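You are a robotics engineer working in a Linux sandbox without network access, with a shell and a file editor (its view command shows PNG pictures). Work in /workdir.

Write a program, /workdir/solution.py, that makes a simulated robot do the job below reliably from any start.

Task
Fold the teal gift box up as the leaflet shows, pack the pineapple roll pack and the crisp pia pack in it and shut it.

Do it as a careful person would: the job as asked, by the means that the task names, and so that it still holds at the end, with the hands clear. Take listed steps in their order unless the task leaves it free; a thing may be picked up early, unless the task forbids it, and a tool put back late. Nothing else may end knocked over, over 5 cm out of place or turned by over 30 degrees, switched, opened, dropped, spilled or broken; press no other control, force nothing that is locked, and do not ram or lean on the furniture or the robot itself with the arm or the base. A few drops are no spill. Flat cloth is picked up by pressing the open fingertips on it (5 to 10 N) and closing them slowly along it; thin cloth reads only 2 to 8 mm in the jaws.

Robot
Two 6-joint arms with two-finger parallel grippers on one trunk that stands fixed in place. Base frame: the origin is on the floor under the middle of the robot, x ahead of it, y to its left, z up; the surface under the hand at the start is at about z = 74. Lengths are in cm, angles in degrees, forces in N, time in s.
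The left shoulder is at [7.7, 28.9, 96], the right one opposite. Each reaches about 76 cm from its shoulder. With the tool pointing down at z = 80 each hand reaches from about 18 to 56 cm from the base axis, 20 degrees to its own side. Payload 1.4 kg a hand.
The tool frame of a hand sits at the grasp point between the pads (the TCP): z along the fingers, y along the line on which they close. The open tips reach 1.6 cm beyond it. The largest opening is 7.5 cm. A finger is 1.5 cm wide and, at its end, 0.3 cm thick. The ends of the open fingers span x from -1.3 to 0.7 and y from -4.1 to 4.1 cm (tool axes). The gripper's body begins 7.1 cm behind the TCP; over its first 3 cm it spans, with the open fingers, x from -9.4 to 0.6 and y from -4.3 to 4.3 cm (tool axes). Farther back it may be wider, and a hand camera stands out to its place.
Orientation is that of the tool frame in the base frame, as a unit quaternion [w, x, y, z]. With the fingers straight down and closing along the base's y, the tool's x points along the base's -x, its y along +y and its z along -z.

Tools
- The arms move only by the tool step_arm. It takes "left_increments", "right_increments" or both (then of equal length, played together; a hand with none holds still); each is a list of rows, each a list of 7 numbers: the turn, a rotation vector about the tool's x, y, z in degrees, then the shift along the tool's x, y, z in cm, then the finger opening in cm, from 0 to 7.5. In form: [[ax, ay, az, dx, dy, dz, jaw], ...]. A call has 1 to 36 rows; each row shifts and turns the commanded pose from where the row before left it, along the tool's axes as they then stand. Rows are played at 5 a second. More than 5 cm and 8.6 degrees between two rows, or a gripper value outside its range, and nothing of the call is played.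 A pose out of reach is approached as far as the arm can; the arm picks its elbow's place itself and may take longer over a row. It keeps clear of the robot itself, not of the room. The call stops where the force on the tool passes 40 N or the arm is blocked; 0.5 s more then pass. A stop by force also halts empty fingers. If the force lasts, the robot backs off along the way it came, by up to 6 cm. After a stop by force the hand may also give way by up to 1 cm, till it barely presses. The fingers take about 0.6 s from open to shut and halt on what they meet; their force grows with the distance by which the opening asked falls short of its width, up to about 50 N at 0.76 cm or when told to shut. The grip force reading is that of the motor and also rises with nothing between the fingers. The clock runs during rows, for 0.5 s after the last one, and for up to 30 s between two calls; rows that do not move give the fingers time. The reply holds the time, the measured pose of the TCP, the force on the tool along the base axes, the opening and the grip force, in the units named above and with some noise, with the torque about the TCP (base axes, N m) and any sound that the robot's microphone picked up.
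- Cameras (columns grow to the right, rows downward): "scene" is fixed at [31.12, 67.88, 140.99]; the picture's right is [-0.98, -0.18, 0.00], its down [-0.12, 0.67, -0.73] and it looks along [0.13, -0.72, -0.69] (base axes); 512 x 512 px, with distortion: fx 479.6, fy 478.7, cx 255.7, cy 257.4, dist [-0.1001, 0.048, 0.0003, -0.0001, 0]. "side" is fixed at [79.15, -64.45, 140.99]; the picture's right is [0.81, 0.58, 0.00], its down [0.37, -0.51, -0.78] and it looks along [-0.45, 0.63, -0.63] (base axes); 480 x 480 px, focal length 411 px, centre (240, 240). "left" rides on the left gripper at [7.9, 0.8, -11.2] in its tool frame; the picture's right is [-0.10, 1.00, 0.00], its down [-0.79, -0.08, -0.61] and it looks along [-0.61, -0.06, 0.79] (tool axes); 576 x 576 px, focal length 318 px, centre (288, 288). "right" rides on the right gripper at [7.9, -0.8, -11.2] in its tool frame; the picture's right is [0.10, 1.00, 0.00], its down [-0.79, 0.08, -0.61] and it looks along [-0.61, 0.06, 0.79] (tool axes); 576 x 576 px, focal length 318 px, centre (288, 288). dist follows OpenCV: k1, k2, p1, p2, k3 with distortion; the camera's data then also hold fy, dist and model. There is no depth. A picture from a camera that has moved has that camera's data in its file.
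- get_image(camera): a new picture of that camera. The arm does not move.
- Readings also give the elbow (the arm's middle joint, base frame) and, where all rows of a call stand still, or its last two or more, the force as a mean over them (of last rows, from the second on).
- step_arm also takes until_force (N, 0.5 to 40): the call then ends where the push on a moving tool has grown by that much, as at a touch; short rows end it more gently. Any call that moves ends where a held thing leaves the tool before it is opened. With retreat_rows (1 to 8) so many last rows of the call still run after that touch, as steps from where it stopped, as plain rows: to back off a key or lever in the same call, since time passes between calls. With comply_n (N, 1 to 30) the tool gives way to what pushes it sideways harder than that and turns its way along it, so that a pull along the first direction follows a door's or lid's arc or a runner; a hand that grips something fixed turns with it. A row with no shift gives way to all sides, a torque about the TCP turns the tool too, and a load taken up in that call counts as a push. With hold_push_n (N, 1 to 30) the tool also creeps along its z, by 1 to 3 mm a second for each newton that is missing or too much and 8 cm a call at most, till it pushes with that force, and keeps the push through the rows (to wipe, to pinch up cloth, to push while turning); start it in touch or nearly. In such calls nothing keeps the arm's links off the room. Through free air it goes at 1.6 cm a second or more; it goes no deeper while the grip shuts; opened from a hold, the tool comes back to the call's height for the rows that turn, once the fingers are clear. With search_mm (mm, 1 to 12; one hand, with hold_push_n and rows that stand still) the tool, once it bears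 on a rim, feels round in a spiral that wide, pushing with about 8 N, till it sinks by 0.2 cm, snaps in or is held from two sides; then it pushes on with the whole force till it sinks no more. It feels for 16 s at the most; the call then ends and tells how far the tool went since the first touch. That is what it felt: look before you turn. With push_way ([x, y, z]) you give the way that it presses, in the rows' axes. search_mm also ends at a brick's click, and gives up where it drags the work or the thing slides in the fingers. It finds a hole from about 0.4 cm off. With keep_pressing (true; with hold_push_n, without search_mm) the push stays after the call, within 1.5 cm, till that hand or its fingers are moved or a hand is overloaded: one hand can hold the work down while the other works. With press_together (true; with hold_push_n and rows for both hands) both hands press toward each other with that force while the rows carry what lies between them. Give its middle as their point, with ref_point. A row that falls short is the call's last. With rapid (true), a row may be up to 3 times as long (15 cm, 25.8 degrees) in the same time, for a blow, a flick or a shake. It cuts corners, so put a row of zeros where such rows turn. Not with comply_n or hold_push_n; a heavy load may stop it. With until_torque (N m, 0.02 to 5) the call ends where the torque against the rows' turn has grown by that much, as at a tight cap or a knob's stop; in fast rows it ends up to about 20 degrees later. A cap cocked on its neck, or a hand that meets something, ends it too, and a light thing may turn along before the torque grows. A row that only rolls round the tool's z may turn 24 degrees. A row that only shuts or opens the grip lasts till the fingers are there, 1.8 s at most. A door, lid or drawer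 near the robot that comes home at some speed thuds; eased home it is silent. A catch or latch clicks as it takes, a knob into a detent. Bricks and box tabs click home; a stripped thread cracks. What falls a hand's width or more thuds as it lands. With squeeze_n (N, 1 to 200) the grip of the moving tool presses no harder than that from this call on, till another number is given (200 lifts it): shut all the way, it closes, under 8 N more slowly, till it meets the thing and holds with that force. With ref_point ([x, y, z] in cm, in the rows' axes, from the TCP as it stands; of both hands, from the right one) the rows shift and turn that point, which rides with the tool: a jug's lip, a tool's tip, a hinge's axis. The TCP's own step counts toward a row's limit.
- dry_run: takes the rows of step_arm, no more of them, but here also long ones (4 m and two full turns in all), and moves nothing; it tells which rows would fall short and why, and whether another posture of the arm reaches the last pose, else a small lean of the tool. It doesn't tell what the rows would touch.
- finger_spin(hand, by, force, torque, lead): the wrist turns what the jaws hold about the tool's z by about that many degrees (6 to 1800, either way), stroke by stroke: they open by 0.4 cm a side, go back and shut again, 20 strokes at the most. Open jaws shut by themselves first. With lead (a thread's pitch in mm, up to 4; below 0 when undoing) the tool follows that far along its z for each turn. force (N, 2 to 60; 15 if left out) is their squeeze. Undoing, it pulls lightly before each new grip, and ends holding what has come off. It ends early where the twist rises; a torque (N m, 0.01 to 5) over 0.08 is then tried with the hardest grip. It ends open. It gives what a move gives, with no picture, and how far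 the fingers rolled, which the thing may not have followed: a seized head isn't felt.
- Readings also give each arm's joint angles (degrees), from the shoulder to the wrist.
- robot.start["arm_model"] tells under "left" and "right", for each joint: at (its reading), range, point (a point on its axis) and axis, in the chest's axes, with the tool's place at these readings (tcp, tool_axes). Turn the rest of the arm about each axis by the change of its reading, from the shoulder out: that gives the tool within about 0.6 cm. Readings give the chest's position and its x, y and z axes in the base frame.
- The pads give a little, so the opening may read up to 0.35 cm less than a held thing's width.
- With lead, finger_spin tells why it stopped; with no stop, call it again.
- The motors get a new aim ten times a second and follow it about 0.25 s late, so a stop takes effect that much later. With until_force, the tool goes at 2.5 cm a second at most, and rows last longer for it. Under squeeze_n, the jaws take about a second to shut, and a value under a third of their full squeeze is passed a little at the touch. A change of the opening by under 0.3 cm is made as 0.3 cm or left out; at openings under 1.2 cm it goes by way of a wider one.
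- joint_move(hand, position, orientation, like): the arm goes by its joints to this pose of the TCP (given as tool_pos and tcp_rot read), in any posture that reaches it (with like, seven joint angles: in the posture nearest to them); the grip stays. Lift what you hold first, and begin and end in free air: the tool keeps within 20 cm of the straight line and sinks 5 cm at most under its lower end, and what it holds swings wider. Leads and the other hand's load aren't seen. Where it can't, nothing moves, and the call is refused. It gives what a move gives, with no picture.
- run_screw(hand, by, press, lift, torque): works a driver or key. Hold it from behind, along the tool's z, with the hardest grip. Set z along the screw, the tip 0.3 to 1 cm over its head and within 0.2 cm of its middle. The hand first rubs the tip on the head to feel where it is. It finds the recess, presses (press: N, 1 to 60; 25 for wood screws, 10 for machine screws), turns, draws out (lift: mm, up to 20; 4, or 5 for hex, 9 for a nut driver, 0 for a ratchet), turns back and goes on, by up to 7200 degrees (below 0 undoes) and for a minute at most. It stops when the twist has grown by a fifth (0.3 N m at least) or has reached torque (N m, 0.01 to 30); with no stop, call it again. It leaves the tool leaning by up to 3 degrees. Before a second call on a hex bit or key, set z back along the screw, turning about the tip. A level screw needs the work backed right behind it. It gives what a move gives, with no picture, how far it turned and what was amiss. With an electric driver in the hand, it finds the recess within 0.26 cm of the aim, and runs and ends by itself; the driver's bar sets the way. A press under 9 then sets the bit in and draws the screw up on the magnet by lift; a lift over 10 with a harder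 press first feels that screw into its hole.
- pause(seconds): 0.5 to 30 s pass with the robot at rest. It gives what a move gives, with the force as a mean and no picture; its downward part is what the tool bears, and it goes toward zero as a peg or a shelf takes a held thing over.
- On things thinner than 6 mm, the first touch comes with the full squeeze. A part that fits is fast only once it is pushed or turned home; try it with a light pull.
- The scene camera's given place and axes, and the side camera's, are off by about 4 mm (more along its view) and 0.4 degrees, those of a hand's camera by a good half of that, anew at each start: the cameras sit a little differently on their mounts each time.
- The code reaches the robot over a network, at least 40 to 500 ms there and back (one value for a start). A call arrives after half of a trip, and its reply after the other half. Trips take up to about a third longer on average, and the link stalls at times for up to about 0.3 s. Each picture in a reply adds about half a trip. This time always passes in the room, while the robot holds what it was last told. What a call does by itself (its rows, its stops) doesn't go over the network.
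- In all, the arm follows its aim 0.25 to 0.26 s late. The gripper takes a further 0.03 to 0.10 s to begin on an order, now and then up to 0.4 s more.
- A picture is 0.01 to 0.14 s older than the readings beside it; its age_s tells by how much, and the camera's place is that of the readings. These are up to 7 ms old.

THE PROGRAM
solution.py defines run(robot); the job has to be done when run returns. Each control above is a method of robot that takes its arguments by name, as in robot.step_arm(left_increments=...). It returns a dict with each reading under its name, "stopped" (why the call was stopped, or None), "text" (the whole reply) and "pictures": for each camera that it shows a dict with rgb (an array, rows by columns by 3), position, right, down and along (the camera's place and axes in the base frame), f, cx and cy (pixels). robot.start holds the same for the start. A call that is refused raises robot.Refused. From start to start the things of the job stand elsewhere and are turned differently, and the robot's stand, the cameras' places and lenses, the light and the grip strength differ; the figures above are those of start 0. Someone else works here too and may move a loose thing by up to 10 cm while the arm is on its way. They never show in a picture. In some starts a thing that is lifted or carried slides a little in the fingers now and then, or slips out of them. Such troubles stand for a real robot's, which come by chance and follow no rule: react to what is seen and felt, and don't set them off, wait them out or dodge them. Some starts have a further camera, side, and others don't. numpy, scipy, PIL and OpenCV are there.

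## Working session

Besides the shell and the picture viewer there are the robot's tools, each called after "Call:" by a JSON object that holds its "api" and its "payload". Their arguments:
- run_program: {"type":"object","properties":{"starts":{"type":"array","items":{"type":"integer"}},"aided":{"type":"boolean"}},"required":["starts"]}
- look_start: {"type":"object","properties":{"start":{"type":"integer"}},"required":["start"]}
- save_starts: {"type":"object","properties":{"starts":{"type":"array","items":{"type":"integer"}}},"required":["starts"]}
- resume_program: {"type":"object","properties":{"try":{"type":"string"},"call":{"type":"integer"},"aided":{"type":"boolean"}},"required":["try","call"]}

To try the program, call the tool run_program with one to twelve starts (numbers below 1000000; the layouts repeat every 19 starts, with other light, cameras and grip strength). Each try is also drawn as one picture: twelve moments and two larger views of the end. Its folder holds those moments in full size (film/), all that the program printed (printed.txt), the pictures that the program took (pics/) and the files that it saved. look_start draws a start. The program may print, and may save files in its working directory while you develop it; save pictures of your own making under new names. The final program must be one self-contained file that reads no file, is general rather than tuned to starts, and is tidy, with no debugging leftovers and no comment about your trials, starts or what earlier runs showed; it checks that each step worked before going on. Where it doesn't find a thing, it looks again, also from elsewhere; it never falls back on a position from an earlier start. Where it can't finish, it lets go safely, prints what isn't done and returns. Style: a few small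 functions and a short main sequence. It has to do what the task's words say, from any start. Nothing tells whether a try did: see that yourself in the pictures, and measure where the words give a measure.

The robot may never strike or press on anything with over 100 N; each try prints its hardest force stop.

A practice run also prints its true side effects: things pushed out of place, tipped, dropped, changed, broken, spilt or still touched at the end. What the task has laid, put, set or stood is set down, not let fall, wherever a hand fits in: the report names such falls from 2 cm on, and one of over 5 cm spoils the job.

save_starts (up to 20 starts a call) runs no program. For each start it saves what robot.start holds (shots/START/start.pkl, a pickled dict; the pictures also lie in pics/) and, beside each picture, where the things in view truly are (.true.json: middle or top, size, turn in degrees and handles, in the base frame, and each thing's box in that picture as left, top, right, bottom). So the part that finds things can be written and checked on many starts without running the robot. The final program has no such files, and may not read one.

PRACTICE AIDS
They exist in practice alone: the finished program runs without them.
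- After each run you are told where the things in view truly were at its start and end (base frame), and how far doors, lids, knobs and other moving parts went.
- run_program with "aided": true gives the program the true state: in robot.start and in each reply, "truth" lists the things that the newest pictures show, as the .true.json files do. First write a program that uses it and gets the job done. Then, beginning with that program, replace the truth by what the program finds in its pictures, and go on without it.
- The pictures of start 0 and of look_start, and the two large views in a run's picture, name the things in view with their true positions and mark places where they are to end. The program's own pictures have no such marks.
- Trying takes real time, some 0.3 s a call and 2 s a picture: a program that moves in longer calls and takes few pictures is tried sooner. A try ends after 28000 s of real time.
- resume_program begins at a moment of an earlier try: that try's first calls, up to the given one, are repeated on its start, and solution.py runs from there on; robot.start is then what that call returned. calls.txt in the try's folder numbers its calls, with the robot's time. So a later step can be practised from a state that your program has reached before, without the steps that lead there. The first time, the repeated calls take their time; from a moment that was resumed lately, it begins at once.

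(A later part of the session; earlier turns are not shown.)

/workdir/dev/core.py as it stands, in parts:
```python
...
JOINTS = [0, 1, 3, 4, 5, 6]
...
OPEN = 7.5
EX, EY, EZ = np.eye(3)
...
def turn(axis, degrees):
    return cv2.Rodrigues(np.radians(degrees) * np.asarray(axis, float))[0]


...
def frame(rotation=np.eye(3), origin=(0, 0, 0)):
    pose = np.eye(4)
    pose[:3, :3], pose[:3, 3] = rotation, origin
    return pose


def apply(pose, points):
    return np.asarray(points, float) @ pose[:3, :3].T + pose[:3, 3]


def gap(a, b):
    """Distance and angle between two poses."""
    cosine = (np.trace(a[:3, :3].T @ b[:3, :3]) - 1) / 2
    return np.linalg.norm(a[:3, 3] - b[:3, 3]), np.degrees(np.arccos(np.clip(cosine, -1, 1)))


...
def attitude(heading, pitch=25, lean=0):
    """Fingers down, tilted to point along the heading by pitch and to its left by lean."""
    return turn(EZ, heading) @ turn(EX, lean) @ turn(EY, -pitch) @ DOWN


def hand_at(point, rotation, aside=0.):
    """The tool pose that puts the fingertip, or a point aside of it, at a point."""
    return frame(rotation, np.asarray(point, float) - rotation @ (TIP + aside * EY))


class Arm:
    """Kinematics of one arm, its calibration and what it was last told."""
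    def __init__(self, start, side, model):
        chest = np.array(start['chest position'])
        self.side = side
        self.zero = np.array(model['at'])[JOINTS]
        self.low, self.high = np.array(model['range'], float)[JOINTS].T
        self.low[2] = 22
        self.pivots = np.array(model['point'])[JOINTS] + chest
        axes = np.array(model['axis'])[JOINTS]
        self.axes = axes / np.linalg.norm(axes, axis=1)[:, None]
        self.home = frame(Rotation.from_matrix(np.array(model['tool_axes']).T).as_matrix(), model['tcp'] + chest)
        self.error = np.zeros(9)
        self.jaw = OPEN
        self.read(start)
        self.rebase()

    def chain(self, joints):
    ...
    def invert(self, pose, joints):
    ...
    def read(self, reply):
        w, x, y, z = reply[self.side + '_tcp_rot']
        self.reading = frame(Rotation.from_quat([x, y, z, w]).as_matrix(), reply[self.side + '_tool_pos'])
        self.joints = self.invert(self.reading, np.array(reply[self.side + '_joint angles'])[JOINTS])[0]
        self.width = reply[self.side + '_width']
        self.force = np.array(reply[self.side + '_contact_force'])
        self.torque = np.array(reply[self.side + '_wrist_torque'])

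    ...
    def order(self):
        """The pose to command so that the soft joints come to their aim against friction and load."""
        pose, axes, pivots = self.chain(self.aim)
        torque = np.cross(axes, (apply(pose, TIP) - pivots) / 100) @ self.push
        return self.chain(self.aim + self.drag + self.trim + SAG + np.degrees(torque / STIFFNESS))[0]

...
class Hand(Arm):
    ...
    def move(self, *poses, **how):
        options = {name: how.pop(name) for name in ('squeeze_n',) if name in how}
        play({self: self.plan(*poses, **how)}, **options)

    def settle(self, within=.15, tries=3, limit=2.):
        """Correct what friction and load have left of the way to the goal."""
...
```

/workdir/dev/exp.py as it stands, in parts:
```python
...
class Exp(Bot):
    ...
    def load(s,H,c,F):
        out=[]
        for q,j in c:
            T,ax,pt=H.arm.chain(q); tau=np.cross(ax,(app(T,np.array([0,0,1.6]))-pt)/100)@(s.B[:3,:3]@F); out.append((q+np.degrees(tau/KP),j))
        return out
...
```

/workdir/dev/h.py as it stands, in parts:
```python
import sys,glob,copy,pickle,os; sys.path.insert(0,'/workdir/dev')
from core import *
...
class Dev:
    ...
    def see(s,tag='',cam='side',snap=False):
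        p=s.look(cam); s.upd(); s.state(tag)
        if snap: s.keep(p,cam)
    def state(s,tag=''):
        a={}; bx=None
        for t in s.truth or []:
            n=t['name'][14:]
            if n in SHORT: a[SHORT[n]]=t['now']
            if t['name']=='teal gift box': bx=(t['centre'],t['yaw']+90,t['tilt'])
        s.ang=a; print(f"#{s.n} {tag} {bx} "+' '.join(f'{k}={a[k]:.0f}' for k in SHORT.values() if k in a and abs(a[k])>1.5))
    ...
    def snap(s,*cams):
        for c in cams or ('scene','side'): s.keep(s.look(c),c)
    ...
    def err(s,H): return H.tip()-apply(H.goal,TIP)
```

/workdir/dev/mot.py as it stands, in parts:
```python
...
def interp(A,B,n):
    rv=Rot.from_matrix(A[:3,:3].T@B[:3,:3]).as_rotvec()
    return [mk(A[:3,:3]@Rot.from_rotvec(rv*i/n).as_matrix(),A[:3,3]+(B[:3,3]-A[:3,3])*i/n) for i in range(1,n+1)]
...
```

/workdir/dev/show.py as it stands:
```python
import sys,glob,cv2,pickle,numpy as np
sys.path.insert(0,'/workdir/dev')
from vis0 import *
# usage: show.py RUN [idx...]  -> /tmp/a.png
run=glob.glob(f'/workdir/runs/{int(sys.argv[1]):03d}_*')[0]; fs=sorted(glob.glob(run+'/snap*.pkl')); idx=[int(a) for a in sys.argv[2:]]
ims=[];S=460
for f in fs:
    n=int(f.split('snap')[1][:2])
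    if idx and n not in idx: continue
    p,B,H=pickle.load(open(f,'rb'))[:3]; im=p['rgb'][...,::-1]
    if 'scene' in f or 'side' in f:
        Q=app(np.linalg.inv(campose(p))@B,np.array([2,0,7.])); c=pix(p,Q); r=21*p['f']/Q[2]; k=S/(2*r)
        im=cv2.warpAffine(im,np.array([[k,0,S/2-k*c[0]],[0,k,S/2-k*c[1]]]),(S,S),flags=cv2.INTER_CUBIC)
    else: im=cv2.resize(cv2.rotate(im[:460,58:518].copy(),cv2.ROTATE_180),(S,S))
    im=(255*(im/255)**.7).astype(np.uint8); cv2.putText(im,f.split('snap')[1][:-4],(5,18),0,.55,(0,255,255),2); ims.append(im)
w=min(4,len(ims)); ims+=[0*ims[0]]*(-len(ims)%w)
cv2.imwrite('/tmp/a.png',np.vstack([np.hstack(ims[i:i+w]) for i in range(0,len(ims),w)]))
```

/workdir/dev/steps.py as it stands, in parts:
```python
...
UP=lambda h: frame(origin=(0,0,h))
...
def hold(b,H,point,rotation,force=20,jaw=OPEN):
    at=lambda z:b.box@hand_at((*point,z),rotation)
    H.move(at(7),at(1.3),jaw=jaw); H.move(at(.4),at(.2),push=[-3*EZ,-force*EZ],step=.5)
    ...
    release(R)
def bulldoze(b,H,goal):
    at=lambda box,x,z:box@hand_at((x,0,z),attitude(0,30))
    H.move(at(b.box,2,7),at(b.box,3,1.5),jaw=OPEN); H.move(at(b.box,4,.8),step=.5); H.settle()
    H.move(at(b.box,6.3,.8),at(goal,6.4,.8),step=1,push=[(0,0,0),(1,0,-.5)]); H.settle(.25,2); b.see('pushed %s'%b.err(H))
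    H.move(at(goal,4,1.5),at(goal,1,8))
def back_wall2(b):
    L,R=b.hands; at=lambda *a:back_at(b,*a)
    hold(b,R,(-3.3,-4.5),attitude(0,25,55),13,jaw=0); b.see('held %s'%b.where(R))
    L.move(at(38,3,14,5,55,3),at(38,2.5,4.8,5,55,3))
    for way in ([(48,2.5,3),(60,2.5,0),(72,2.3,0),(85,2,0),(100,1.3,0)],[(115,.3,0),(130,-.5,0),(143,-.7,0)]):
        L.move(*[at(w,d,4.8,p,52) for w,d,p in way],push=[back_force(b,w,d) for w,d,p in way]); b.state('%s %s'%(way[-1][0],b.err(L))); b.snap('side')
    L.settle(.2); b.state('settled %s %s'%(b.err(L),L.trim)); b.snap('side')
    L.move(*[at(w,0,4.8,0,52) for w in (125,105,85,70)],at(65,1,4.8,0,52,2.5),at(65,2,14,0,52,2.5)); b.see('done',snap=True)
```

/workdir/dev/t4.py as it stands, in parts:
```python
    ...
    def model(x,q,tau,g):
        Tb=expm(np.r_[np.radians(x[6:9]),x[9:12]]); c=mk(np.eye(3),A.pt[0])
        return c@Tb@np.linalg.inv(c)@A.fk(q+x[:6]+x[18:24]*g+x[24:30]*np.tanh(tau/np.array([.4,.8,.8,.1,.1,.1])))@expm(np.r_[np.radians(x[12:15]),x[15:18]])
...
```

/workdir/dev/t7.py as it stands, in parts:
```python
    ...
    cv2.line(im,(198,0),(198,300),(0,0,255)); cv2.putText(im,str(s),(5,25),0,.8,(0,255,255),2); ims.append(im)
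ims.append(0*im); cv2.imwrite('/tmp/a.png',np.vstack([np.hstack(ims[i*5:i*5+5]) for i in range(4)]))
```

Call:
{"api": "run_program", "payload": {"starts": [0], "aided": true}}

```text
start 0: the program ran to its end; ended at 30 s after 452 calls; force stops 0; side effects: none; picture: runs/040_start0/film.png
truly, at the start (base frame, cm): teal gift box middle [40.6, -2.6, 74.1], turned -77.0 degrees; pineapple roll pack middle [43.1, 26.3, 74.9], turned -55.0 degrees; teal gift box inside top [41.0, -2.5, 74.3], turned -77.0 degrees; crisp pia pack middle [38.5, -33.0, 74.9], turned 35.0 degrees; teal gift box right front ear middle [34.4, -14.9, 74.1], turned to -0.0 degrees (shut 90.0, open 0.0); teal gift box left front ear middle [29.7, 5.8, 74.1], turned to -0.0 degrees (shut 90.0, open 0.0); teal gift box left wall top middle [37.3, 11.8, 74.1], turned to 0.0 degrees (shut 90.0, open 0.0); teal gift box right outer wall middle [43.1, -13.7, 74.1], turned to -0.0 degrees (shut 90.0, open 0.0); teal gift box left outer wall middle [38.1, 8.5, 74.1], turned to -0.0 degrees (shut 90.0, open 0.0); teal gift box left inner wall middle [36.6, 15.0, 74.1], turned to 0.0 degrees (shut 90.0, open 0.0); teal gift box right wall top middle [43.9, -17.0, 74.1], turned to 0.0 degrees (shut 90.0, open 0.0); teal gift box right inner wall middle [44.6, -20.3, 74.1], turned to 0.0 degrees (shut 90.0, open 0.0); teal gift box front wall middle [31.9, -4.6, 74.1], turned to 0.0 degrees (shut 90.0, open 0.0); teal gift box right back ear middle [51.6, -11.0, 74.1], turned to 0.0 degrees (shut 90.0, open 0.0); teal gift box left back ear middle [46.9, 9.7, 74.1], turned to 0.0 degrees (shut 90.0, open 0.0); teal gift box back wall middle [49.4, -0.6, 74.1], turned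 to -0.0 degrees (shut 90.0, open 0.0)
truly, at the end (base frame, cm): teal gift box middle [40.6, -2.6, 74.1], turned -77.0 degrees; pineapple roll pack middle [43.1, 26.3, 74.9], turned -55.0 degrees; teal gift box inside top [41.0, -2.5, 74.3], turned -77.0 degrees; crisp pia pack middle [38.5, -33.0, 74.9], turned 35.0 degrees; teal gift box right front ear middle [34.4, -14.9, 74.1], turned to -0.0 degrees (shut 90.0, open 0.0); teal gift box right outer wall middle [43.1, -13.7, 74.1], turned to -0.0 degrees (shut 90.0, open 0.0); teal gift box right wall top middle [43.9, -17.0, 74.1], turned to 0.0 degrees (shut 90.0, open 0.0); teal gift box front wall middle [31.9, -4.6, 74.1], turned to 0.0 degrees (shut 90.0, open 0.0); teal gift box right inner wall middle [44.6, -20.3, 74.1], turned to 0.0 degrees (shut 90.0, open 0.0); teal gift box right back ear middle [51.6, -11.0, 74.1], turned to 0.0 degrees (shut 90.0, open 0.0); teal gift box back wall middle [49.4, -0.6, 74.1], turned to -0.0 degrees (shut 90.0, open 0.0); teal gift box left front ear middle [29.7, 5.8, 74.1], turned to -0.0 degrees (shut 90.0, open 0.0); teal gift box left outer wall middle [38.1, 8.5, 74.1], turned to -0.0 degrees (shut 90.0, open 0.0); teal gift box right lid wing middle [60.1, -7.9, 74.1], turned to 0.0 degrees (shut 90.0, open 0.0); teal gift box left back ear middle [46.9, 9.7, 74.1], turned to 0.0 degrees (shut 90.0, open 0.0); teal gift box lid middle [57.9, 1.3, 74.1], turned to -0.0 degrees (shut 90.0, open 0.0)
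truly, parts that move: teal gift box right front ear turns from 90 (shut) to 0 (open) degrees: -0 at the start, -0 to -0 on the way, -0 at the end; teal gift box left front ear turns from 90 (shut) to 0 (open) degrees: -0 at the start, -0 to -0 on the way, -0 at the end; teal gift box left wall top turns from 90 (shut) to 0 (open) degrees: 0 at the start, 0 to 0 on the way, 0 at the end; teal gift box right outer wall turns from 90 (shut) to 0 (open) degrees: -0 at the start, -0 to -0 on the way, -0 at the end; teal gift box left outer wall turns from 90 (shut) to 0 (open) degrees: -0 at the start, -0 to -0 on the way, -0 at the end; teal gift box left inner wall turns from 90 (shut) to 0 (open) degrees: 0 at the start, 0 to 0 on the way, 0 at the end; teal gift box right wall top turns from 90 (shut) to 0 (open) degrees: 0 at the start, 0 to 0 on the way, 0 at the end; teal gift box right inner wall turns from 90 (shut) to 0 (open) degrees: 0 at the start, 0 to 0 on the way, 0 at the end
```

```bash
cd /workdir; cat > dev/t8.py <<'E'
import pickle,glob,sys,collections,re
sys.path.insert(0,'/workdir/dev')
from core import *
np.set_printoptions(precision=1,suppress=True,linewidth=200)
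D=pickle.load(open(glob.glob('/workdir/runs/040*/dry.pkl')[0],'rb'))
print(collections.Counter(re.sub(r'[-\d.]+','#',d[3])[:110] for d in D).most_common(6))
bad=np.array(['body' in d[3] for d in D]); ok=np.array(['short' not in d[3] for d in D])
pts={'cam':[apply(d[0],(7.9,-.8,-11.2)) for d in D],'J5':[d[2][3] for d in D],'J6':[d[2][4] for d in D],'elbow':[d[2][2] for d in D]}
im=np.full((500,1500,3),255,np.uint8)
for i,k in enumerate(['cam','J5','J6']):
    for g in range(0,45,5): cv2.line(im,(i*500+g*11,0),(i*500+g*11,500),(220,220,220)); cv2.putText(im,str(g),(i*500+g*11,490),0,.4,(0,0,0))
    for g in range(-30,20,10): cv2.line(im,(i*500,165-g*10),(i*500+480,165-g*10),(220,220,220)); cv2.putText(im,str(g),(i*500,165-g*10),0,.4,(0,0,0))
    for p,b_,o in zip(pts[k],bad,ok):
        if b_ or o: cv2.circle(im,(int(i*500+p[0]*11),int(165-p[1]*10)),3,(0,0,255) if b_ else (0,160,0),-1)
    cv2.putText(im,k,(i*500+20,20),0,.7,(0,0,0))
cv2.imwrite('/tmp/a.png',im)
E
python3 dev/t8.py
```

```text
[('every row is in reach', 270), ("right hand would fall short: row # (row #: the arm would meet the robot's body; short by # cm and # degrees; n", 180)]
```

View /tmp/a.png

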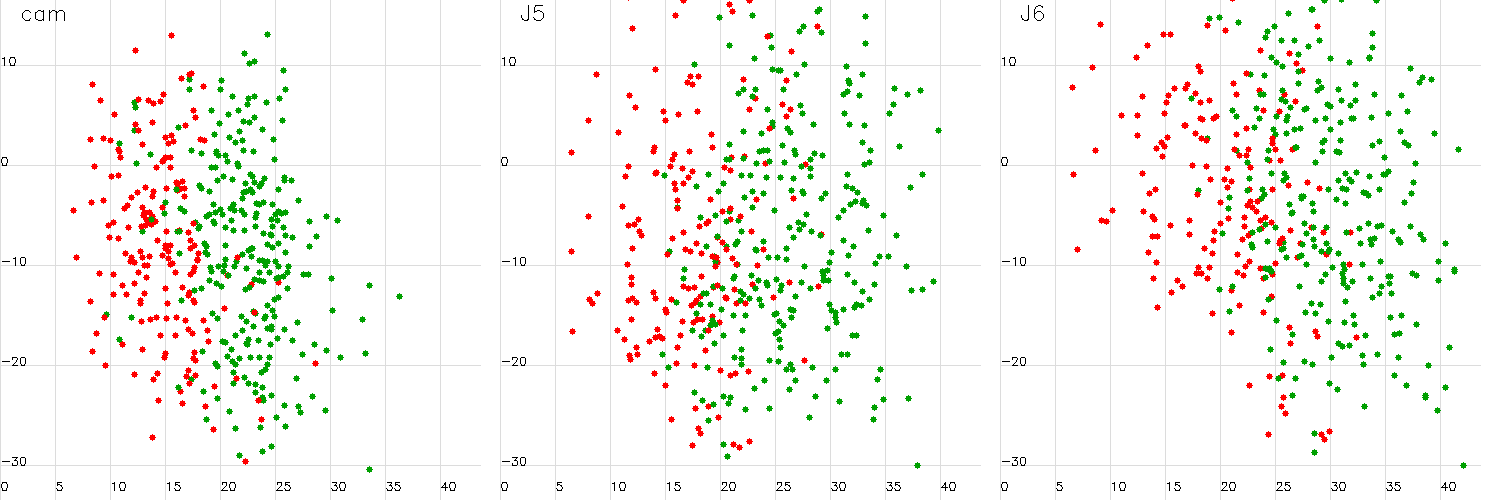

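```bash
cd /workdir; cat >> dev/t8.py <<'E'
cam,J5,J6=(np.array(pts[k]) for k in('cam','J5','J6')); Q=np.array([d[1] for d in D])
im=np.full((420,1260,3),255,np.uint8)
def panel(i,xs,ys,sel,x0,y0,k,name):
    for g in range(0,45,5):
        cv2.line(im,(i*420+g*k,0),(i*420+g*k,420),(220,220,220)); cv2.putText(im,str(g+x0),(i*420+g*k,415),0,.4,(0,0,0)) if g*k<400 else 0
        cv2.line(im,(i*420,400-g*k),(i*420+400,400-g*k),(220,220,220)); cv2.putText(im,str(g+y0),(i*420,400-g*k),0,.4,(0,0,0))
    for x,y,b_ in zip(xs[sel],ys[sel],bad[sel]): cv2.circle(im,(int(i*420+(x-x0)*k),int(400-(y-y0)*k)),3,(0,0,255) if b_ else (0,160,0),-1)
    cv2.putText(im,name,(i*420+40,20),0,.6,(0,0,0))
panel(0,cam[:,0],cam[:,2],(J5[:,0]>17)&(Q[:,2]<150),5,70,16,'cam x,z')
panel(1,J5[:,0],J5[:,1],cam[:,0]>18.5,5,-32,9,'J5 x,y')
panel(2,J5[:,0],J5[:,2],cam[:,0]>18.5,5,80,16,'J5 x,z')
cv2.imwrite('/tmp/a.png',im)
s=bad&(cam[:,0]>18.5); print(np.c_[Q[s],cam[s],J5[s]])
E
python3 dev/t8.py | tail -28
```

```text
[('every row is in reach', 270), ("right hand would fall short: row # (row #: the arm would meet the robot's body; short by # cm and # degrees; n", 180)]
[[ 18.9  -4.5 162.5   1.8  50.7 -58.2  22.3 -29.6  82.5  19.9 -25.2 101.8]
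 [ 60.9   2.9 170.5 -31.1 100.6 -33.2  18.7 -24.2  83.7  11.9 -19.4  98.7]
 [ 74.1  20.8 142.1 -23.  103.8 -38.5  21.6  -9.3  85.   12.6  -6.6  99. ]
 [ 68.9  40.7 125.6  -7.3 134.9 -16.7  20.7 -11.   81.8  17.1  -1.2  93.6]
 [ 55.3  26.6 163.6 -42.8 120.3 -57.1  23.8 -25.4  85.6  14.7 -17.4  94.4]
 [ 67.3  28.9 113.5  22.9  90.6 -34.3  24.   -6.9  88.5  19.3   1.8 103.3]
 [ 59.   15.4 150.3 -27.5  67.  -36.7  22.9 -12.   81.3  16.7 -12.1  99.2]
 [ 69.   28.4 132.4  20.3 110.1 -23.8  18.9 -16.6  87.7  16.1  -3.6  98. ]
 [ 48.6   2.2 170.3 -36.4  67.3 -40.8  21.5 -21.3  81.4  14.  -20.9  98.9]
 [ 54.   19.7 151.  -30.9  69.3 -18.4  20.4 -14.3  79.5  18.2 -13.2  97.6]
 [ 74.4  42.6 149.  -45.3 143.2 -36.7  18.9 -17.6  81.5  11.6  -9.9  90.2]
 [ 64.   32.5 115.5  37.6  91.  -44.8  25.3 -11.8  88.8  21.    0.8 100.6]
 [ 70.   29.5 158.1 -31.3 130.  -40.1  19.5 -22.2  84.8  12.1 -13.4  93.9]
 [ 45.4  29.7 165.8 -63.6  71.2 -64.   28.7 -19.8  79.4  16.  -19.8  93.7]
 [ 58.5  12.  162.3 -25.7 111.4 -52.9  23.5 -23.6  87.1  14.3 -16.4  98. ]
 [ 65.3  11.6 135.6  16.8  92.1 -43.6  23.2 -14.8  90.2  16.7  -6.7 104.5]
 [ 62.4  65.   59.6  83.7 131.9  58.1  18.6   2.4  85.6  28.9  13.9  98.1]
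 [ 80.5  44.7 156.2 -76.8 137.9 -42.2  18.5 -15.6  80.1   8.9 -12.8  89.7]
 [ 25.6   1.3 167.9 -23.3  54.6 -31.1  19.4 -26.5  80.6  17.8 -24.4  99.4]]
```

View /tmp/a.png

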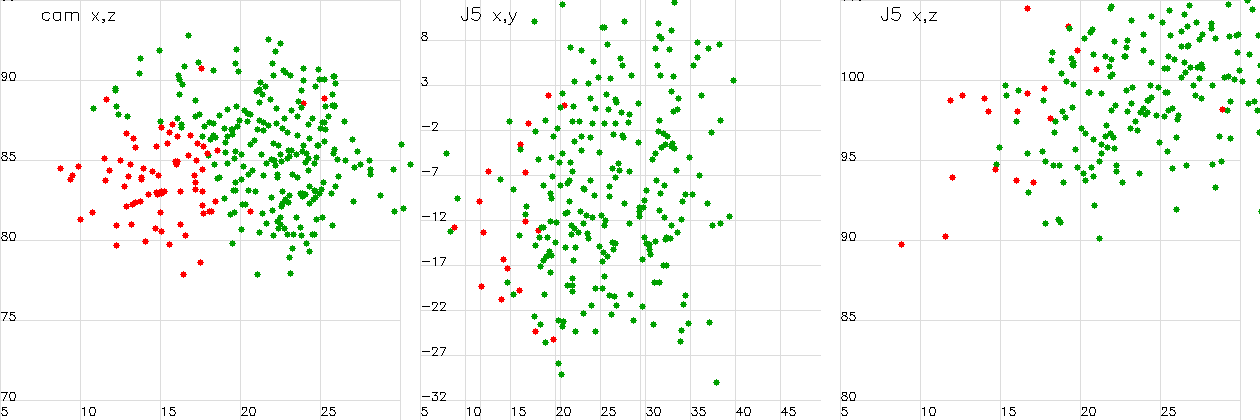

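```bash
cd /workdir
python3 - <<'E'
s=open('dev/core.py').read()
s=s.replace("self.low, self.high = np.array(model['range'], float)[JOINTS].T\n","self.low, self.high = (np.array(model['range'])[JOINTS] + [3, -3]).T\n")
open('dev/core.py','w').write(s)
s=open('dev/steps.py').read()
a=s.index('def bulldoze'); e=s.index('def back_wall2')
s=s[:a]+'''def bulldoze(b,H,goal):
    at=lambda box,x,z:box@hand_at((x,0,z),attitude(0,25))
    H.move(at(b.box,3,7),at(b.box,4.5,1.5),jaw=OPEN); H.move(at(b.box,4.8,.4),step=.5,push=-2*EZ)
    H.move(at(b.box,6,.4),at(goal,6,.4),step=1,push=[(1,0,-2),(2,0,-2)]); H.settle(.4,1); b.see('pushed %s'%b.err(H))
    H.move(at(goal,6,1),at(goal,6,2),at(goal,4,8),step=1); b.see()
'''+s[e:]
open('dev/steps.py','w').write(s)
E
cat > solution.py <<'E'
import sys; sys.path.insert(0,'/workdir/dev')
from h import *; from steps import *
def run(robot):
    b=Dev(robot,parent='036'); L,R=b.hands; b.see()
    L.move(UP(5)@frame(origin=(0,6,0))@L.goal)
    bulldoze(b,R,frame(origin=(38,0,74))); back_wall2(b)
E
```

```text
(no output)
```

Call:
{"api": "resume_program", "payload": {"try": "036_start0", "call": 35, "aided": true}}

```text
start 0: the program ran to its end; ended at 92 s after 23 calls; force stops 0; side effects: gift mailer is still touched; gift mailer right dust is still touched; picture: runs/041_start0/film.png
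truly, at the start (base frame, cm): teal gift box middle [40.6, -2.6, 74.1], turned -77.0 degrees; pineapple roll pack middle [43.1, 26.3, 74.9], turned -55.0 degrees; teal gift box inside top [41.0, -2.5, 74.3], turned -77.0 degrees; crisp pia pack middle [38.5, -33.0, 74.9], turned 35.0 degrees; teal gift box right front ear middle [34.4, -14.9, 74.1], turned to -0.0 degrees (shut 90.0, open 0.0); teal gift box left front ear middle [29.7, 5.8, 74.1], turned to -0.0 degrees (shut 90.0, open 0.0); teal gift box left wall top middle [37.3, 11.8, 74.1], turned to 0.0 degrees (shut 90.0, open 0.0); teal gift box right outer wall middle [43.1, -13.7, 74.1], turned to -0.0 degrees (shut 90.0, open 0.0); teal gift box left outer wall middle [38.1, 8.5, 74.1], turned to -0.0 degrees (shut 90.0, open 0.0); teal gift box left inner wall middle [36.6, 15.0, 74.1], turned to 0.0 degrees (shut 90.0, open 0.0); teal gift box right wall top middle [43.9, -17.0, 74.1], turned to 0.0 degrees (shut 90.0, open 0.0); teal gift box right inner wall middle [44.6, -20.3, 74.1], turned to 0.0 degrees (shut 90.0, open 0.0); teal gift box front wall middle [31.9, -4.6, 74.1], turned to 0.0 degrees (shut 90.0, open 0.0); teal gift box right back ear middle [51.6, -11.0, 74.1], turned to 0.0 degrees (shut 90.0, open 0.0); teal gift box left back ear middle [46.9, 9.7, 74.1], turned to 0.0 degrees (shut 90.0, open 0.0); teal gift box back wall middle [49.4, -0.6, 74.1], turned to -0.0 degrees (shut 90.0, open 0.0)
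truly, at the end (base frame, cm): teal gift box middle [39.3, -0.6, 74.1], turned -88.0 degrees; pineapple roll pack middle [43.2, 26.3, 74.9], turned -53.0 degrees; teal gift box inside top [39.7, -0.6, 74.3], turned -88.0 degrees; crisp pia pack middle [38.5, -33.0, 74.9], turned 35.0 degrees; teal gift box right outer wall middle [39.7, -12.0, 74.2], turned to 0.0 degrees (shut 90.0, open 0.0); teal gift box right front ear middle [30.9, -11.5, 74.2], turned to 0.4 degrees (shut 90.0, open 0.0); teal gift box front wall middle [30.4, -0.9, 74.2], turned to 0.1 degrees (shut 90.0, open 0.0); teal gift box right back ear middle [43.6, -11.1, 76.3], turned to -1.7 degrees (shut 90.0, open 0.0); teal gift box right lid wing middle [37.7, -9.7, 83.3], turned to -33.5 degrees (shut 90.0, open 0.0); teal gift box back wall middle [43.0, -0.5, 76.3], turned to 134.5 degrees (shut 90.0, open 0.0); teal gift box lid middle [36.7, -0.7, 82.4], turned to 3.3 degrees (shut 90.0, open 0.0); teal gift box right wall top middle [39.8, -15.4, 74.2], turned to 0.0 degrees (shut 90.0, open 0.0); teal gift box left back ear middle [42.8, 10.1, 76.3], turned to -1.7 degrees (shut 90.0, open 0.0); teal gift box right inner wall middle [39.9, -18.7, 74.2], turned to 0.0 degrees (shut 90.0, open 0.0); teal gift box tuck flap middle [30.5, -0.9, 88.0], turned to -1.2 degrees (shut 90.0, open 0.0); teal gift box left wall top middle [38.8, 14.2, 74.2], turned to 0.0 degrees (shut 90.0, open 0.0)
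truly, parts that move: teal gift box right front ear turns from 90 (shut) to 0 (open) degrees: -0 at the start, -0 to 0.4 on the way, 0.4 at the end; teal gift box left front ear turns from 90 (shut) to 0 (open) degrees: -0 at the start, -0 to -0 on the way, 0 at the end; teal gift box left wall top turns from 90 (shut) to 0 (open) degrees: 0 at the start, 0 to 0 on the way, 0 at the end; teal gift box right outer wall turns from 90 (shut) to 0 (open) degrees: -0 at the start, -0 to 0.3 on the way, 0 at the end; teal gift box left outer wall turns from 90 (shut) to 0 (open) degrees: -0 at the start, -0 to 0.1 on the way, 0.1 at the end; teal gift box left inner wall turns from 90 (shut) to 0 (open) degrees: 0 at the start, 0 to 0 on the way, 0 at the end; teal gift box right wall top turns from 90 (shut) to 0 (open) degrees: 0 at the start, 0 to 0 on the way, 0 at the end; teal gift box right inner wall turns from 90 (shut) to 0 (open) degrees: 0 at the start, 0 to 0 on the way, 0 at the end
resume 62.6 62.6
#36  ([32.0, 0.3, 74.1], -1.0, 0) B=41 LW=25
#42 pushed [0.26 0.06 0.1 ] ([39.3, -0.3, 74.1], 2.0, 0) B=38 LW=25
#44  ([39.3, -0.3, 74.1], 2.0, 0) B=38 LW=25
#47 held [-3.73 -4.58 -0.06] ([39.3, -0.3, 74.1], 2.0, 0) B=38 LW=25
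#49 100 [ 0.16  0.32 -0.46] ([40.2, -1.1, 74.1], -5.0, 0) B=106 LW=25 RW=-3
#51 143 [ 1.87 -0.09  1.01] ([39.7, -0.8, 74.1], -2.0, 0) B=118 lid=-8 LW=25 RW=-16
#55 settled [-0.42  0.01 -0.26] [ 0.92  1.53  0.92  5.4   0.03 -0.22] ([39.3, -0.6, 74.1], 2.0, 0) B=138 LBe=-7 RBe=-7 lid=-2 LW=25 RW=-36
#58 done ([39.3, -0.6, 74.1], 2.0, 0) B=134 LBe=-2 RBe=-2 lid=3 RW=-34
```

```bash
cd /workdir; python3 dev/show.py 41; tail -9 runs/041*/log.txt | cut -c1-200
```

```text
45 78.2 [([-1.2, -0.3, -2.9], 0.0, [7.6, 20.8, 10.2], [1.1, 1.9]), ([-1.7, -0.1, 2.1], 0.0, [-3.2, -4.5, 1.3], [0.6, 1.5])] ['r']
46 80.0 [([-1.1, -0.1, -1.0], 0.0, [7.6, 20.8, 10.2], [1.1, 1.9]), ([-1.6, -1.6, 15.6], 0.0, [-3.7, -4.6, -0.1], [6.3, 13.1])] ['r']
48 82.4 [([-4.4, 3.0, 1.6], 0.0, [14.8, 5.4, 3.2], [1.1, 0.8]), ([-1.7, -1.4, 14.6], 0.0, [-3.6, -4.7, -0.1], [6.3, 13.0])] ['l']
49 84.4 [([6.5, 0.0, -1.0], 0.0, [5.3, 5.1, 7.1], [1.4, 2.4]), ([-1.9, -1.1, 13.5], 0.0, [-3.5, -4.8, -0.1], [6.3, 13.0])] ['l']
51 85.8 [([4.4, 1.1, 4.5], 0.0, [3.7, 4.6, 4.9], [4.6, 8.4]), ([-2.1, -0.8, 13.8], 0.0, [-3.6, -4.8, -0.1], [6.3, 12.9])] ['l']
53 86.9 [([6.2, 2.0, 7.6], 0.0, [3.5, 4.7, 4.7], [6.1, 11.5]), ([-3.1, -2.1, 12.8], 0.0, [-3.6, -4.8, -0.1], [6.3, 12.9])] ['l']
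54 87.8 [([4.8, 0.4, 6.1], 0.0, [1.6, 4.8, 3.6], [5.7, 11.9]), ([-1.5, -2.6, 14.1], 0.0, [-3.7, -4.7, -0.1], [6.2, 12.9])] ['l']
55 88.8 [([0.8, 0.9, 4.5], 0.0, [1.4, 4.8, 3.6], [4.6, 9.3]), ([-1.4, -3.2, 13.1], 0.0, [-3.7, -4.7, -0.1], [6.2, 12.8])] ['l']
57 91.7 [([-6.6, 0.1, 1.1], 0.0, [11.6, 14.3, 6.7], [0.4, 1.4]), ([-0.4, -2.2, 13.7], 0.0, [-3.8, -4.7, -0.1], [6.2, 12.8])] ['l']
```

View /tmp/a.png

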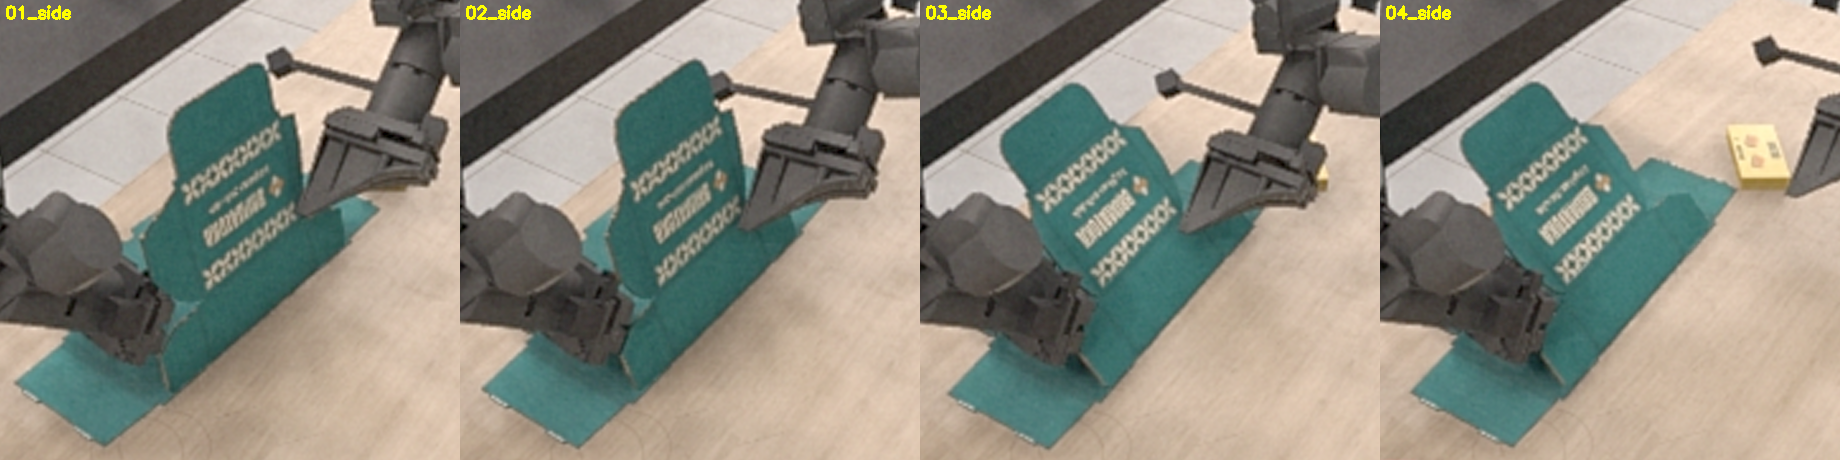

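```bash
cd /workdir; python3 - <<'E'
s=open('dev/steps.py').read()
s=s.replace("hold(b,R,(-3.3,-4.5),attitude(0,25,55),13,jaw=0)","hold(b,R,(-4.3,-6.2),attitude(-8,35,55),14,jaw=0)")
s=s.replace("b.see('done',snap=True)\n","b.see('done')\n    R.move(UP(.3)@R.goal,frame(origin=(-1,-4,5))@R.goal); b.see('free',snap=True)\n")
s=s.replace("b.state('%s %s'%(way[-1][0],b.err(L))); b.snap('side')\n    L.settle(.2)","b.state('%s %s'%(way[-1][0],b.err(L)))\n    L.settle(.2)")
open('dev/steps.py','w').write(s)
E
cat > solution.py <<'E'
import sys; sys.path.insert(0,'/workdir/dev')
from h import *; from steps import *
def run(robot):
    b=Dev(robot,parent='041'); L,R=b.hands; b.see()
    back_wall2(b)
E
```

```text
(no output)
```

Call:
{"api": "resume_program", "payload": {"try": "041_start0", "call": 43, "aided": true}}

```text
start 0: the program crashed; ended at 79 s after 2 calls; force stops 0; side effects: none; picture: runs/042_start0/film.png
truly, at the start (base frame, cm): teal gift box middle [40.6, -2.6, 74.1], turned -77.0 degrees; pineapple roll pack middle [43.1, 26.3, 74.9], turned -55.0 degrees; teal gift box inside top [41.0, -2.5, 74.3], turned -77.0 degrees; crisp pia pack middle [38.5, -33.0, 74.9], turned 35.0 degrees; teal gift box right front ear middle [34.4, -14.9, 74.1], turned to -0.0 degrees (shut 90.0, open 0.0); teal gift box left front ear middle [29.7, 5.8, 74.1], turned to -0.0 degrees (shut 90.0, open 0.0); teal gift box left wall top middle [37.3, 11.8, 74.1], turned to 0.0 degrees (shut 90.0, open 0.0); teal gift box right outer wall middle [43.1, -13.7, 74.1], turned to -0.0 degrees (shut 90.0, open 0.0); teal gift box left outer wall middle [38.1, 8.5, 74.1], turned to -0.0 degrees (shut 90.0, open 0.0); teal gift box left inner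 wall middle [36.6, 15.0, 74.1], turned to 0.0 degrees (shut 90.0, open 0.0); teal gift box right wall top middle [43.9, -17.0, 74.1], turned to 0.0 degrees (shut 90.0, open 0.0); teal gift box right inner wall middle [44.6, -20.3, 74.1], turned to 0.0 degrees (shut 90.0, open 0.0); teal gift box front wall middle [31.9, -4.6, 74.1], turned to 0.0 degrees (shut 90.0, open 0.0); teal gift box right back ear middle [51.6, -11.0, 74.1], turned to 0.0 degrees (shut 90.0, open 0.0); teal gift box left back ear middle [46.9, 9.7, 74.1], turned to 0.0 degrees (shut 90.0, open 0.0); teal gift box back wall middle [49.4, -0.6, 74.1], turned to -0.0 degrees (shut 90.0, open 0.0)
truly, at the end (base frame, cm): teal gift box middle [39.3, -0.3, 74.1], turned -88.0 degrees; pineapple roll pack middle [43.2, 26.3, 74.9], turned -54.0 degrees; teal gift box inside top [39.7, -0.3, 74.3], turned -88.0 degrees; crisp pia pack middle [38.5, -33.0, 74.9], turned 35.0 degrees; teal gift box right front ear middle [30.8, -11.2, 74.2], turned to 0.0 degrees (shut 90.0, open 0.0); teal gift box right outer wall middle [39.6, -11.7, 74.2], turned to 0.0 degrees (shut 90.0, open 0.0); teal gift box front wall middle [30.4, -0.6, 74.2], turned to 0.0 degrees (shut 90.0, open 0.0); teal gift box right wall top middle [39.8, -15.1, 74.2], turned to 0.0 degrees (shut 90.0, open 0.0); teal gift box right inner wall middle [39.9, -18.4, 74.2], turned to -0.0 degrees (shut 90.0, open 0.0); teal gift box right back ear middle [47.8, -10.7, 75.9], turned to 0.0 degrees (shut 90.0, open 0.0); teal gift box back wall middle [47.6, -0.1, 76.0], turned to 37.6 degrees (shut 90.0, open 0.0); teal gift box left lid wing middle [53.7, 9.4, 82.2], turned to 25.2 degrees (shut 90.0, open 0.0); teal gift box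 left inner wall middle [38.7, 17.8, 74.2], turned to 0.0 degrees (shut 90.0, open 0.0); teal gift box left back ear middle [47.1, 10.5, 75.9], turned to 0.1 degrees (shut 90.0, open 0.0); teal gift box left wall top middle [38.8, 14.4, 74.2], turned to 0.0 degrees (shut 90.0, open 0.0); teal gift box left outer wall middle [38.9, 11.1, 74.2], turned to 0.0 degrees (shut 90.0, open 0.0)
truly, parts that move: teal gift box right front ear turns from 90 (shut) to 0 (open) degrees: -0 at the start, -0 to -0 on the way, 0 at the end; teal gift box left front ear turns from 90 (shut) to 0 (open) degrees: -0 at the start, -0 to -0 on the way, 0 at the end; teal gift box left wall top turns from 90 (shut) to 0 (open) degrees: 0 at the start, 0 to 0 on the way, 0 at the end; teal gift box right outer wall turns from 90 (shut) to 0 (open) degrees: -0 at the start, -0 to -0 on the way, 0 at the end; teal gift box left outer wall turns from 90 (shut) to 0 (open) degrees: -0 at the start, -0 to -0 on the way, 0 at the end; teal gift box left inner wall turns from 90 (shut) to 0 (open) degrees: 0 at the start, 0 to 0 on the way, 0 at the end; teal gift box right wall top turns from 90 (shut) to 0 (open) degrees: 0 at the start, 0 to 0 on the way, 0 at the end; teal gift box right inner wall turns from 90 (shut) to 0 (open) degrees: 0 at the start, 0 to 0 on the way, -0 at the end
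resume 75.3 75.3
#44  ([39.3, -0.3, 74.1], 2.0, 0) B=38 LW=25
Traceback (most recent call last):
  File "solution.py", line 5, in run
    back_wall2(b)
    ~~~~~~~~~~^^^
  File "/workdir/dev/steps.py", line 65, in back_wall2
    hold(b,R,(-4.3,-6.2),attitude(-8,35,55),14,jaw=0); b.see('held %s'%b.where(R))
    ~~~~^^^^^^^^^^^^^^^^^^^^^^^^^^^^^^^^^^^^^^^^^^^^^
  File "/workdir/dev/steps.py", line 27, in hold
    H.move(at(7),at(1.3),jaw=jaw); H.move(at(.4),at(.2),push=[-3*EZ,-force*EZ],step=.5)
                                   ~~~~~~^^^^^^^^^^^^^^^^^^^^^^^^^^^^^^^^^^^^^^^^^^^^^^
  File "/workdir/dev/core.py", line 168, in move
    play({self: self.plan(*poses, **how)}, **options)
                ~~~~~~~~~^^^^^^^^^^^^^^^
  File "/workdir/dev/core.py", line 156, in plan
    aim = self.solve(blend(goal, pose, share), aim)
  File "/workdir/dev/core.py", line 104, in solve
    raise Trouble(f'the {self.side} hand cannot reach {np.round(pose[:3, 3])}')
core.Trouble: the right hand cannot reach [35. -8. 76.]
```

```bash
cd /workdir; cat > dev/model.py <<'E'
from core import *

CARD = .3


def mirrored(half):
    return half + [(x, -y) for x, y in half[::-1]]


def blank_panels():
    """Each panel of the flat blank: its parent, its crease (a point and an axis) and its outline."""
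    ear = [(6.15, 8), (6.15, 13.4), (10, 13.4), (11.55, 10.7), (11.65, 8)]
    panels = {
        'base': (None, (0, 0), EX, mirrored([(-5.85, 8.25), (5.85, 8.25)])),
        'front': ('base', (-5.85, 0), EY, mirrored([(-10.85, .3), (-11.3, .9), (-11.85, 1), (-11.85, 8), (-5.85, 8)])),
        'back': ('base', (5.85, 0), -EY, mirrored([(5.85, 8), (11.95, 8)])),
        'lid': ('back', (11.95, 0), -EY, mirrored([(11.95, 7.2), (23.4, 7.2)])),
        'tuck': ('lid', (23.4, 0), -EY, mirrored([(23.4, 6.7), (26.8, 6.7), (27.9, 6.4), (28.55, 5.6), (28.8, 4.7)]))}
    for side, sign in ('left', 1), ('right', -1):
        for name, parent, outline in (
                ('front ear', 'front', [(-x, y) for x, y in ear[::-1]]),
                ('back ear', 'back', ear),
                ('wing', 'lid', [(12, 7.2), (12.6, 8.8), (13.5, 10), (15, 11.3), (16.8, 12.35), (20.6, 12.35), (22.7, 7.2)]),
                ('outer', 'base', [(-5.85, 8.25), (-5.85, 14.35), (5.85, 14.35), (5.85, 8.25)]),
                ('top', f'{side} outer', [(-5.6, 14.35), (-5.6, 15.1), (5.6, 15.1), (5.6, 14.35)]),
                ('inner', f'{side} top', [(-5.4, 15.1), (-5.25, 20.9), (5.25, 20.9), (5.4, 15.1)])):
            outline = [(x, sign * y) for x, y in outline][::sign]
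            panels[f'{side} {name}'] = (parent, outline[0], sign * EX, outline)
    return panels


PANELS = blank_panels()


def panel_pose(name, folds):
    """Where a panel of the flat blank goes in the box's frame when the creases stand at these angles."""
    parent, point, axis, _ = PANELS[name]
    if parent is None:
        return np.eye(4)
    pivot, rotation = np.array([*point, CARD / 2]), turn(axis, folds.get(name, 0))
    return panel_pose(parent, folds) @ frame(rotation, pivot - rotation @ pivot)
E
cat > dev/geo.py <<'E'
"""offline checks: hand cloud, clearances, drawings, fake robot"""
import sys,pickle; sys.path.insert(0,'/workdir/dev')
from model import *
np.set_printoptions(precision=1,suppress=True,linewidth=200)
def boxpts(lo,hi,d=.6):
    g=np.stack(np.meshgrid(*[np.linspace(a,b,max(2,int((b-a)/d)+1)) for a,b in zip(lo,hi)]),-1).reshape(-1,3); return g[((g==lo)|(g==hi)).any(1)]
def cloud(jaw,sign=1):
    C={}; F=[]
    for z in np.arange(1.6,-7.2,-.3):
        lo=np.interp(z,[-5.3,-3.3,-2,-.3,1.6],[-9.4,-6,-4,-2,-.3]); t=np.interp(z,[-7,1.6],[1.9,.3])
        for x in np.linspace(lo,.55,int((.55-lo)/.4)+2):
            for y in (0,t): F+=[(x,jaw/2+y,z),(x,-jaw/2-y,z)]
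    F=np.array(F); C['tip']=F[F[:,2]>0]; C['finger']=F[F[:,2]<=0]
    C['body']=boxpts((-10,-4.3,-10.2),(.6,4.3,-7.1))
    C['motor']=np.array([(-4.7+3.3*np.cos(a),3.3*np.sin(a),z) for a in np.arange(0,6.28,.25) for z in np.arange(-24,-10,.7)])
    c=np.array([7.9,.8*sign,-11.2]); C['cam']=np.r_[c+np.array([.8,0,-1])+boxpts((-1.3,)*3,(1.3,)*3),np.linspace((-1.5,0,-15),c+(.8,0,-1),20)]
    return C
def dist_panel(name,folds,P):
    Q=apply(np.linalg.inv(panel_pose(name,folds)),P); poly=np.array(PANELS[name][3],np.float32)
    a=poly[None]; b=np.roll(poly,-1,0)[None]; q=Q[:,None,:2]; t=np.clip(((q-a)*(b-a)).sum(2)/((b-a)**2).sum(2),0,1); d=np.linalg.norm(a+t[...,None]*(b-a)-q,axis=2).min(1)
    cr=((a[...,1]>q[...,1])!=(b[...,1]>q[...,1]))&(q[...,0]<(b-a)[...,0]*(q-a)[...,1]/((b-a)[...,1]+1e-9)+a[...,0]); d[cr.sum(1)%2==1]=0
    return np.hypot(d,Q[:,2]-.15)-.15
def clear(T,jaw,sign,folds,lim=1.):
    """T: hand in box frame"""
    out=[]
    for part,P in cloud(jaw,sign).items():
        P=apply(T,P)
        if P[:,2].min()<lim and part not in('tip','finger'): out.append(f'{part}/table {P[:,2].min():.1f}')
        for n in PANELS:
            if part in('tip','finger') and np.allclose(panel_pose(n,folds),np.eye(4)): continue
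            d=dist_panel(n,folds,P).min()
            if d<lim: out.append(f'{part}/{n} {d:.1f}')
    return ', '.join(out)
def between(Ta,ja,Tb,jb):
    from scipy.spatial import cKDTree
    return cKDTree(apply(Ta,np.vstack(list(cloud(ja,1).values())))).query(apply(Tb,np.vstack(list(cloud(jb,-1).values()))))[0].min()
ST=pickle.load(open('/workdir/shots/0/start.pkl','rb'))
ARM={s:Arm(ST,k,ST['arm_model'][k]) for s,k in((1,'left'),(-1,'right'))}
def reach(T,sign,push=(0,0,0)):
    """T in world"""
    A=ARM[sign]; q,m=A.invert(T,A.joints); q,m=A.invert(T,q); A.aim=q; A.push=np.array(push,float); O=A.order(); q2,m2=A.invert(O,q)
    cam=apply(O,(7.9,.8*sign,-11.2)); j5=A.chain(q2)[2][3]; marg=np.minimum(q2-A.low,A.high-q2)
    s=f'J{marg.argmin()+1} {marg.min():.0f}'+(f' MISS {max(m,m2):.1f}' if max(m,m2)>.2 else '')+(f' CAM {cam[0]:.1f}' if cam[0]<19.3 and cam[2]<88.5 else '')+(f' WRIST {j5[0]:.1f}' if j5[0]<19.5 and j5[1]*sign<33 else '')
    return s+(' gap %.1f'%gap(O,T)[0] if np.any(push) else '')
def draw(scenes,S=300,k=7.5):
    rows=[]
    for folds,hands in scenes:
        ims=[]
        for u,v,o in((EX,EZ,(0,10)),(-EY,EZ,(0,10)),(EX,EY,(0,0))):
            im=np.full((S,S,3),255,np.uint8); px=lambda P:np.c_[S/2+k*(P@u-o[0]),S/2-k*(P@v-o[1])].astype(np.int32)
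            for T,jaw,sign in hands:
                for x,y in px(apply(T,np.vstack(list(cloud(jaw,sign).values())))): cv2.circle(im,(int(x),int(y)),1,(255,170,120) if sign>0 else (130,130,255),-1)
            for n,(_,_,_,poly) in PANELS.items(): cv2.polylines(im,[px(apply(panel_pose(n,folds),np.c_[poly,[.15]*len(poly)]))],True,(0,110,0),1,cv2.LINE_AA)
            ims.append(im)
        rows.append(np.vstack(ims))
    cv2.imwrite('/tmp/a.png',np.hstack(rows))
E
cat > /tmp/d.py <<'E'
from geo import *
B=frame(origin=(39.3,0,74))
for tip,att in [((-3.7,-4.6),(0,25,55)),((-4.3,-6.2),(-8,35,55)),((-4.3,-6.2),(-20,25,55)),((-4.3,-6.2),(-30,15,55)),((-4.3,-5),(-45,15,55)),((-4,-3),(-60,15,52)),((-4,0),(-75,15,50)),((-4,0),(60,25,-50)),((-4,-3),(45,25,-52)),((-4.3,-5),(30,25,-55))]:
    T=hand_at((*tip,.2),attitude(*att)); w=next((w for w in range(90,150,2) if any(k in clear(T,0,-1,{'back':w,'lid':3},.25) for k in('wing','lid','tuck','back'))),150)
    print(tip,att,reach(B@T,-1,(0,0,-12)),'free to',w,clear(T,0,-1,{'back':w,'lid':3},.3))
E
cd dev; time PYTHONPATH=. python3 /tmp/d.py
```

```text
Traceback (most recent call last):
  File "/tmp/d.py", line 1, in <module>
    from geo import *
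  File "/workdir/dev/geo.py", line 3, in <module>
    from model import *
  File "/workdir/dev/model.py", line 1, in <module>
    from core import *
  File "/workdir/dev/core.py", line 1, in <module>
    import cv2
ModuleNotFoundError: No module named 'cv2'

real	0m0.048s
user	0m0.032s
sys	0m0.008s
```

```bash
cd /workdir/dev; echo $PYTHONPATH; cat > /workdir/dev/py <<'E'
#!/bin/bash
PYTHONPATH=$PYTHONPATH:/workdir/dev OMP_NUM_THREADS=1 python3 "$@"
E
chmod +x py; time ./py /tmp/d.py
```

```text
(-3.7, -4.6) (0, 25, 55) J3 27 gap 6.4 free to 106 body/right wing 0.1
(-4.3, -6.2) (-8, 35, 55) J4 12 MISS 1.6 CAM 17.3 gap 8.9 free to 134 body/right wing 0.2
(-4.3, -6.2) (-20, 25, 55) J4 15 CAM 18.0 gap 7.9 free to 134 body/right wing 0.2
(-4.3, -6.2) (-30, 15, 55) J3 16 CAM 18.5 gap 7.7 free to 136 body/right wing -0.0
(-4.3, -5) (-45, 15, 55) J3 14 CAM 17.8 WRIST 18.7 gap 9.0 free to 136 body/right wing 0.2
(-4, -3) (-60, 15, 52) J6 14 CAM 18.8 WRIST 18.5 gap 8.8 free to 136 body/right wing 0.1
(-4, 0) (-75, 15, 50) J6 2 MISS 3.7 CAM 19.0 WRIST 19.2 gap 8.6 free to 140 body/lid 0.2, body/tuck 0.2, body/right wing 0.1
(-4, 0) (60, 25, -50) J5 46 gap 5.6 free to 136 body/left wing 0.2
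(-4, -3) (45, 25, -52) J5 40 gap 5.0 free to 132 body/lid -0.1, body/tuck 0.3
(-4.3, -5) (30, 25, -55) J5 36 gap 5.0 free to 128 body/lid -0.1
real	0m22.496s
user	0m22.027s
sys	0m0.269s
```

```bash
cd /workdir/dev; cat > /tmp/d.py <<'E'
from geo import *
B=frame(origin=(38.5,0,74))
P=hand_at(apply(panel_pose('back',{'back':143}),(11.25,4.8,-.4)),attitude(0,0,-52))
for tip,att in [((-4.3,0),(60,25,-54)),((-4.3,-1),(65,25,-54)),((-4.3,0),(70,25,-54)),((-4.3,0),(60,10,-54)),((-4.3,-1),(70,10,-54)),((-4.3,0),(60,35,-54))]:
    T=hand_at((*tip,.2),attitude(*att)); w=next((w for w in range(130,150,3) if any(k in clear(T,0,-1,{'back':w,'lid':3},.25) for k in('wing','lid','tuck','back'))),150)
    print(tip,att,reach(B@T,-1,(0,0,-10)),'free to',w,clear(T,0,-1,{'back':w,'lid':3},.3),between(P,0,T,0).round(1))
E
./py /tmp/d.py
```

```text
(-4.3, 0) (60, 25, -54) J5 41 WRIST 18.2 gap 4.4 free to 142 body/lid -0.1, body/tuck -0.1, body/left wing 0.1 5.2
(-4.3, -1) (65, 25, -54) J5 43 WRIST 17.5 gap 4.4 free to 142 body/lid -0.1, body/tuck -0.1 6.7
(-4.3, 0) (70, 25, -54) J3 44 WRIST 17.1 gap 4.7 free to 145 body/lid -0.0, body/tuck -0.1 6.2
(-4.3, 0) (60, 10, -54) J5 39 gap 4.4 free to 136 body/left wing -0.1 2.7
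(-4.3, -1) (70, 10, -54) J5 41 gap 4.3 free to 142 body/lid 0.0, body/tuck 0.1, body/left wing -0.1 4.6
(-4.3, 0) (60, 35, -54) J3 42 WRIST 16.6 gap 4.6 free to 142 body/tuck -0.1 7.0
```

```bash
cd /workdir
python3 - <<'E'
s=open('dev/steps.py').read()
s=s.replace("hold(b,R,(-4.3,-6.2),attitude(-8,35,55),14,jaw=0)","hold(b,R,(-4,-1),attitude(60,25,-52),11,jaw=0)")
s=s.replace("frame(origin=(-1,-4,5))@R.goal","UP(6)@R.goal")
open('dev/steps.py','w').write(s)
E
```

```text
(no output)
```

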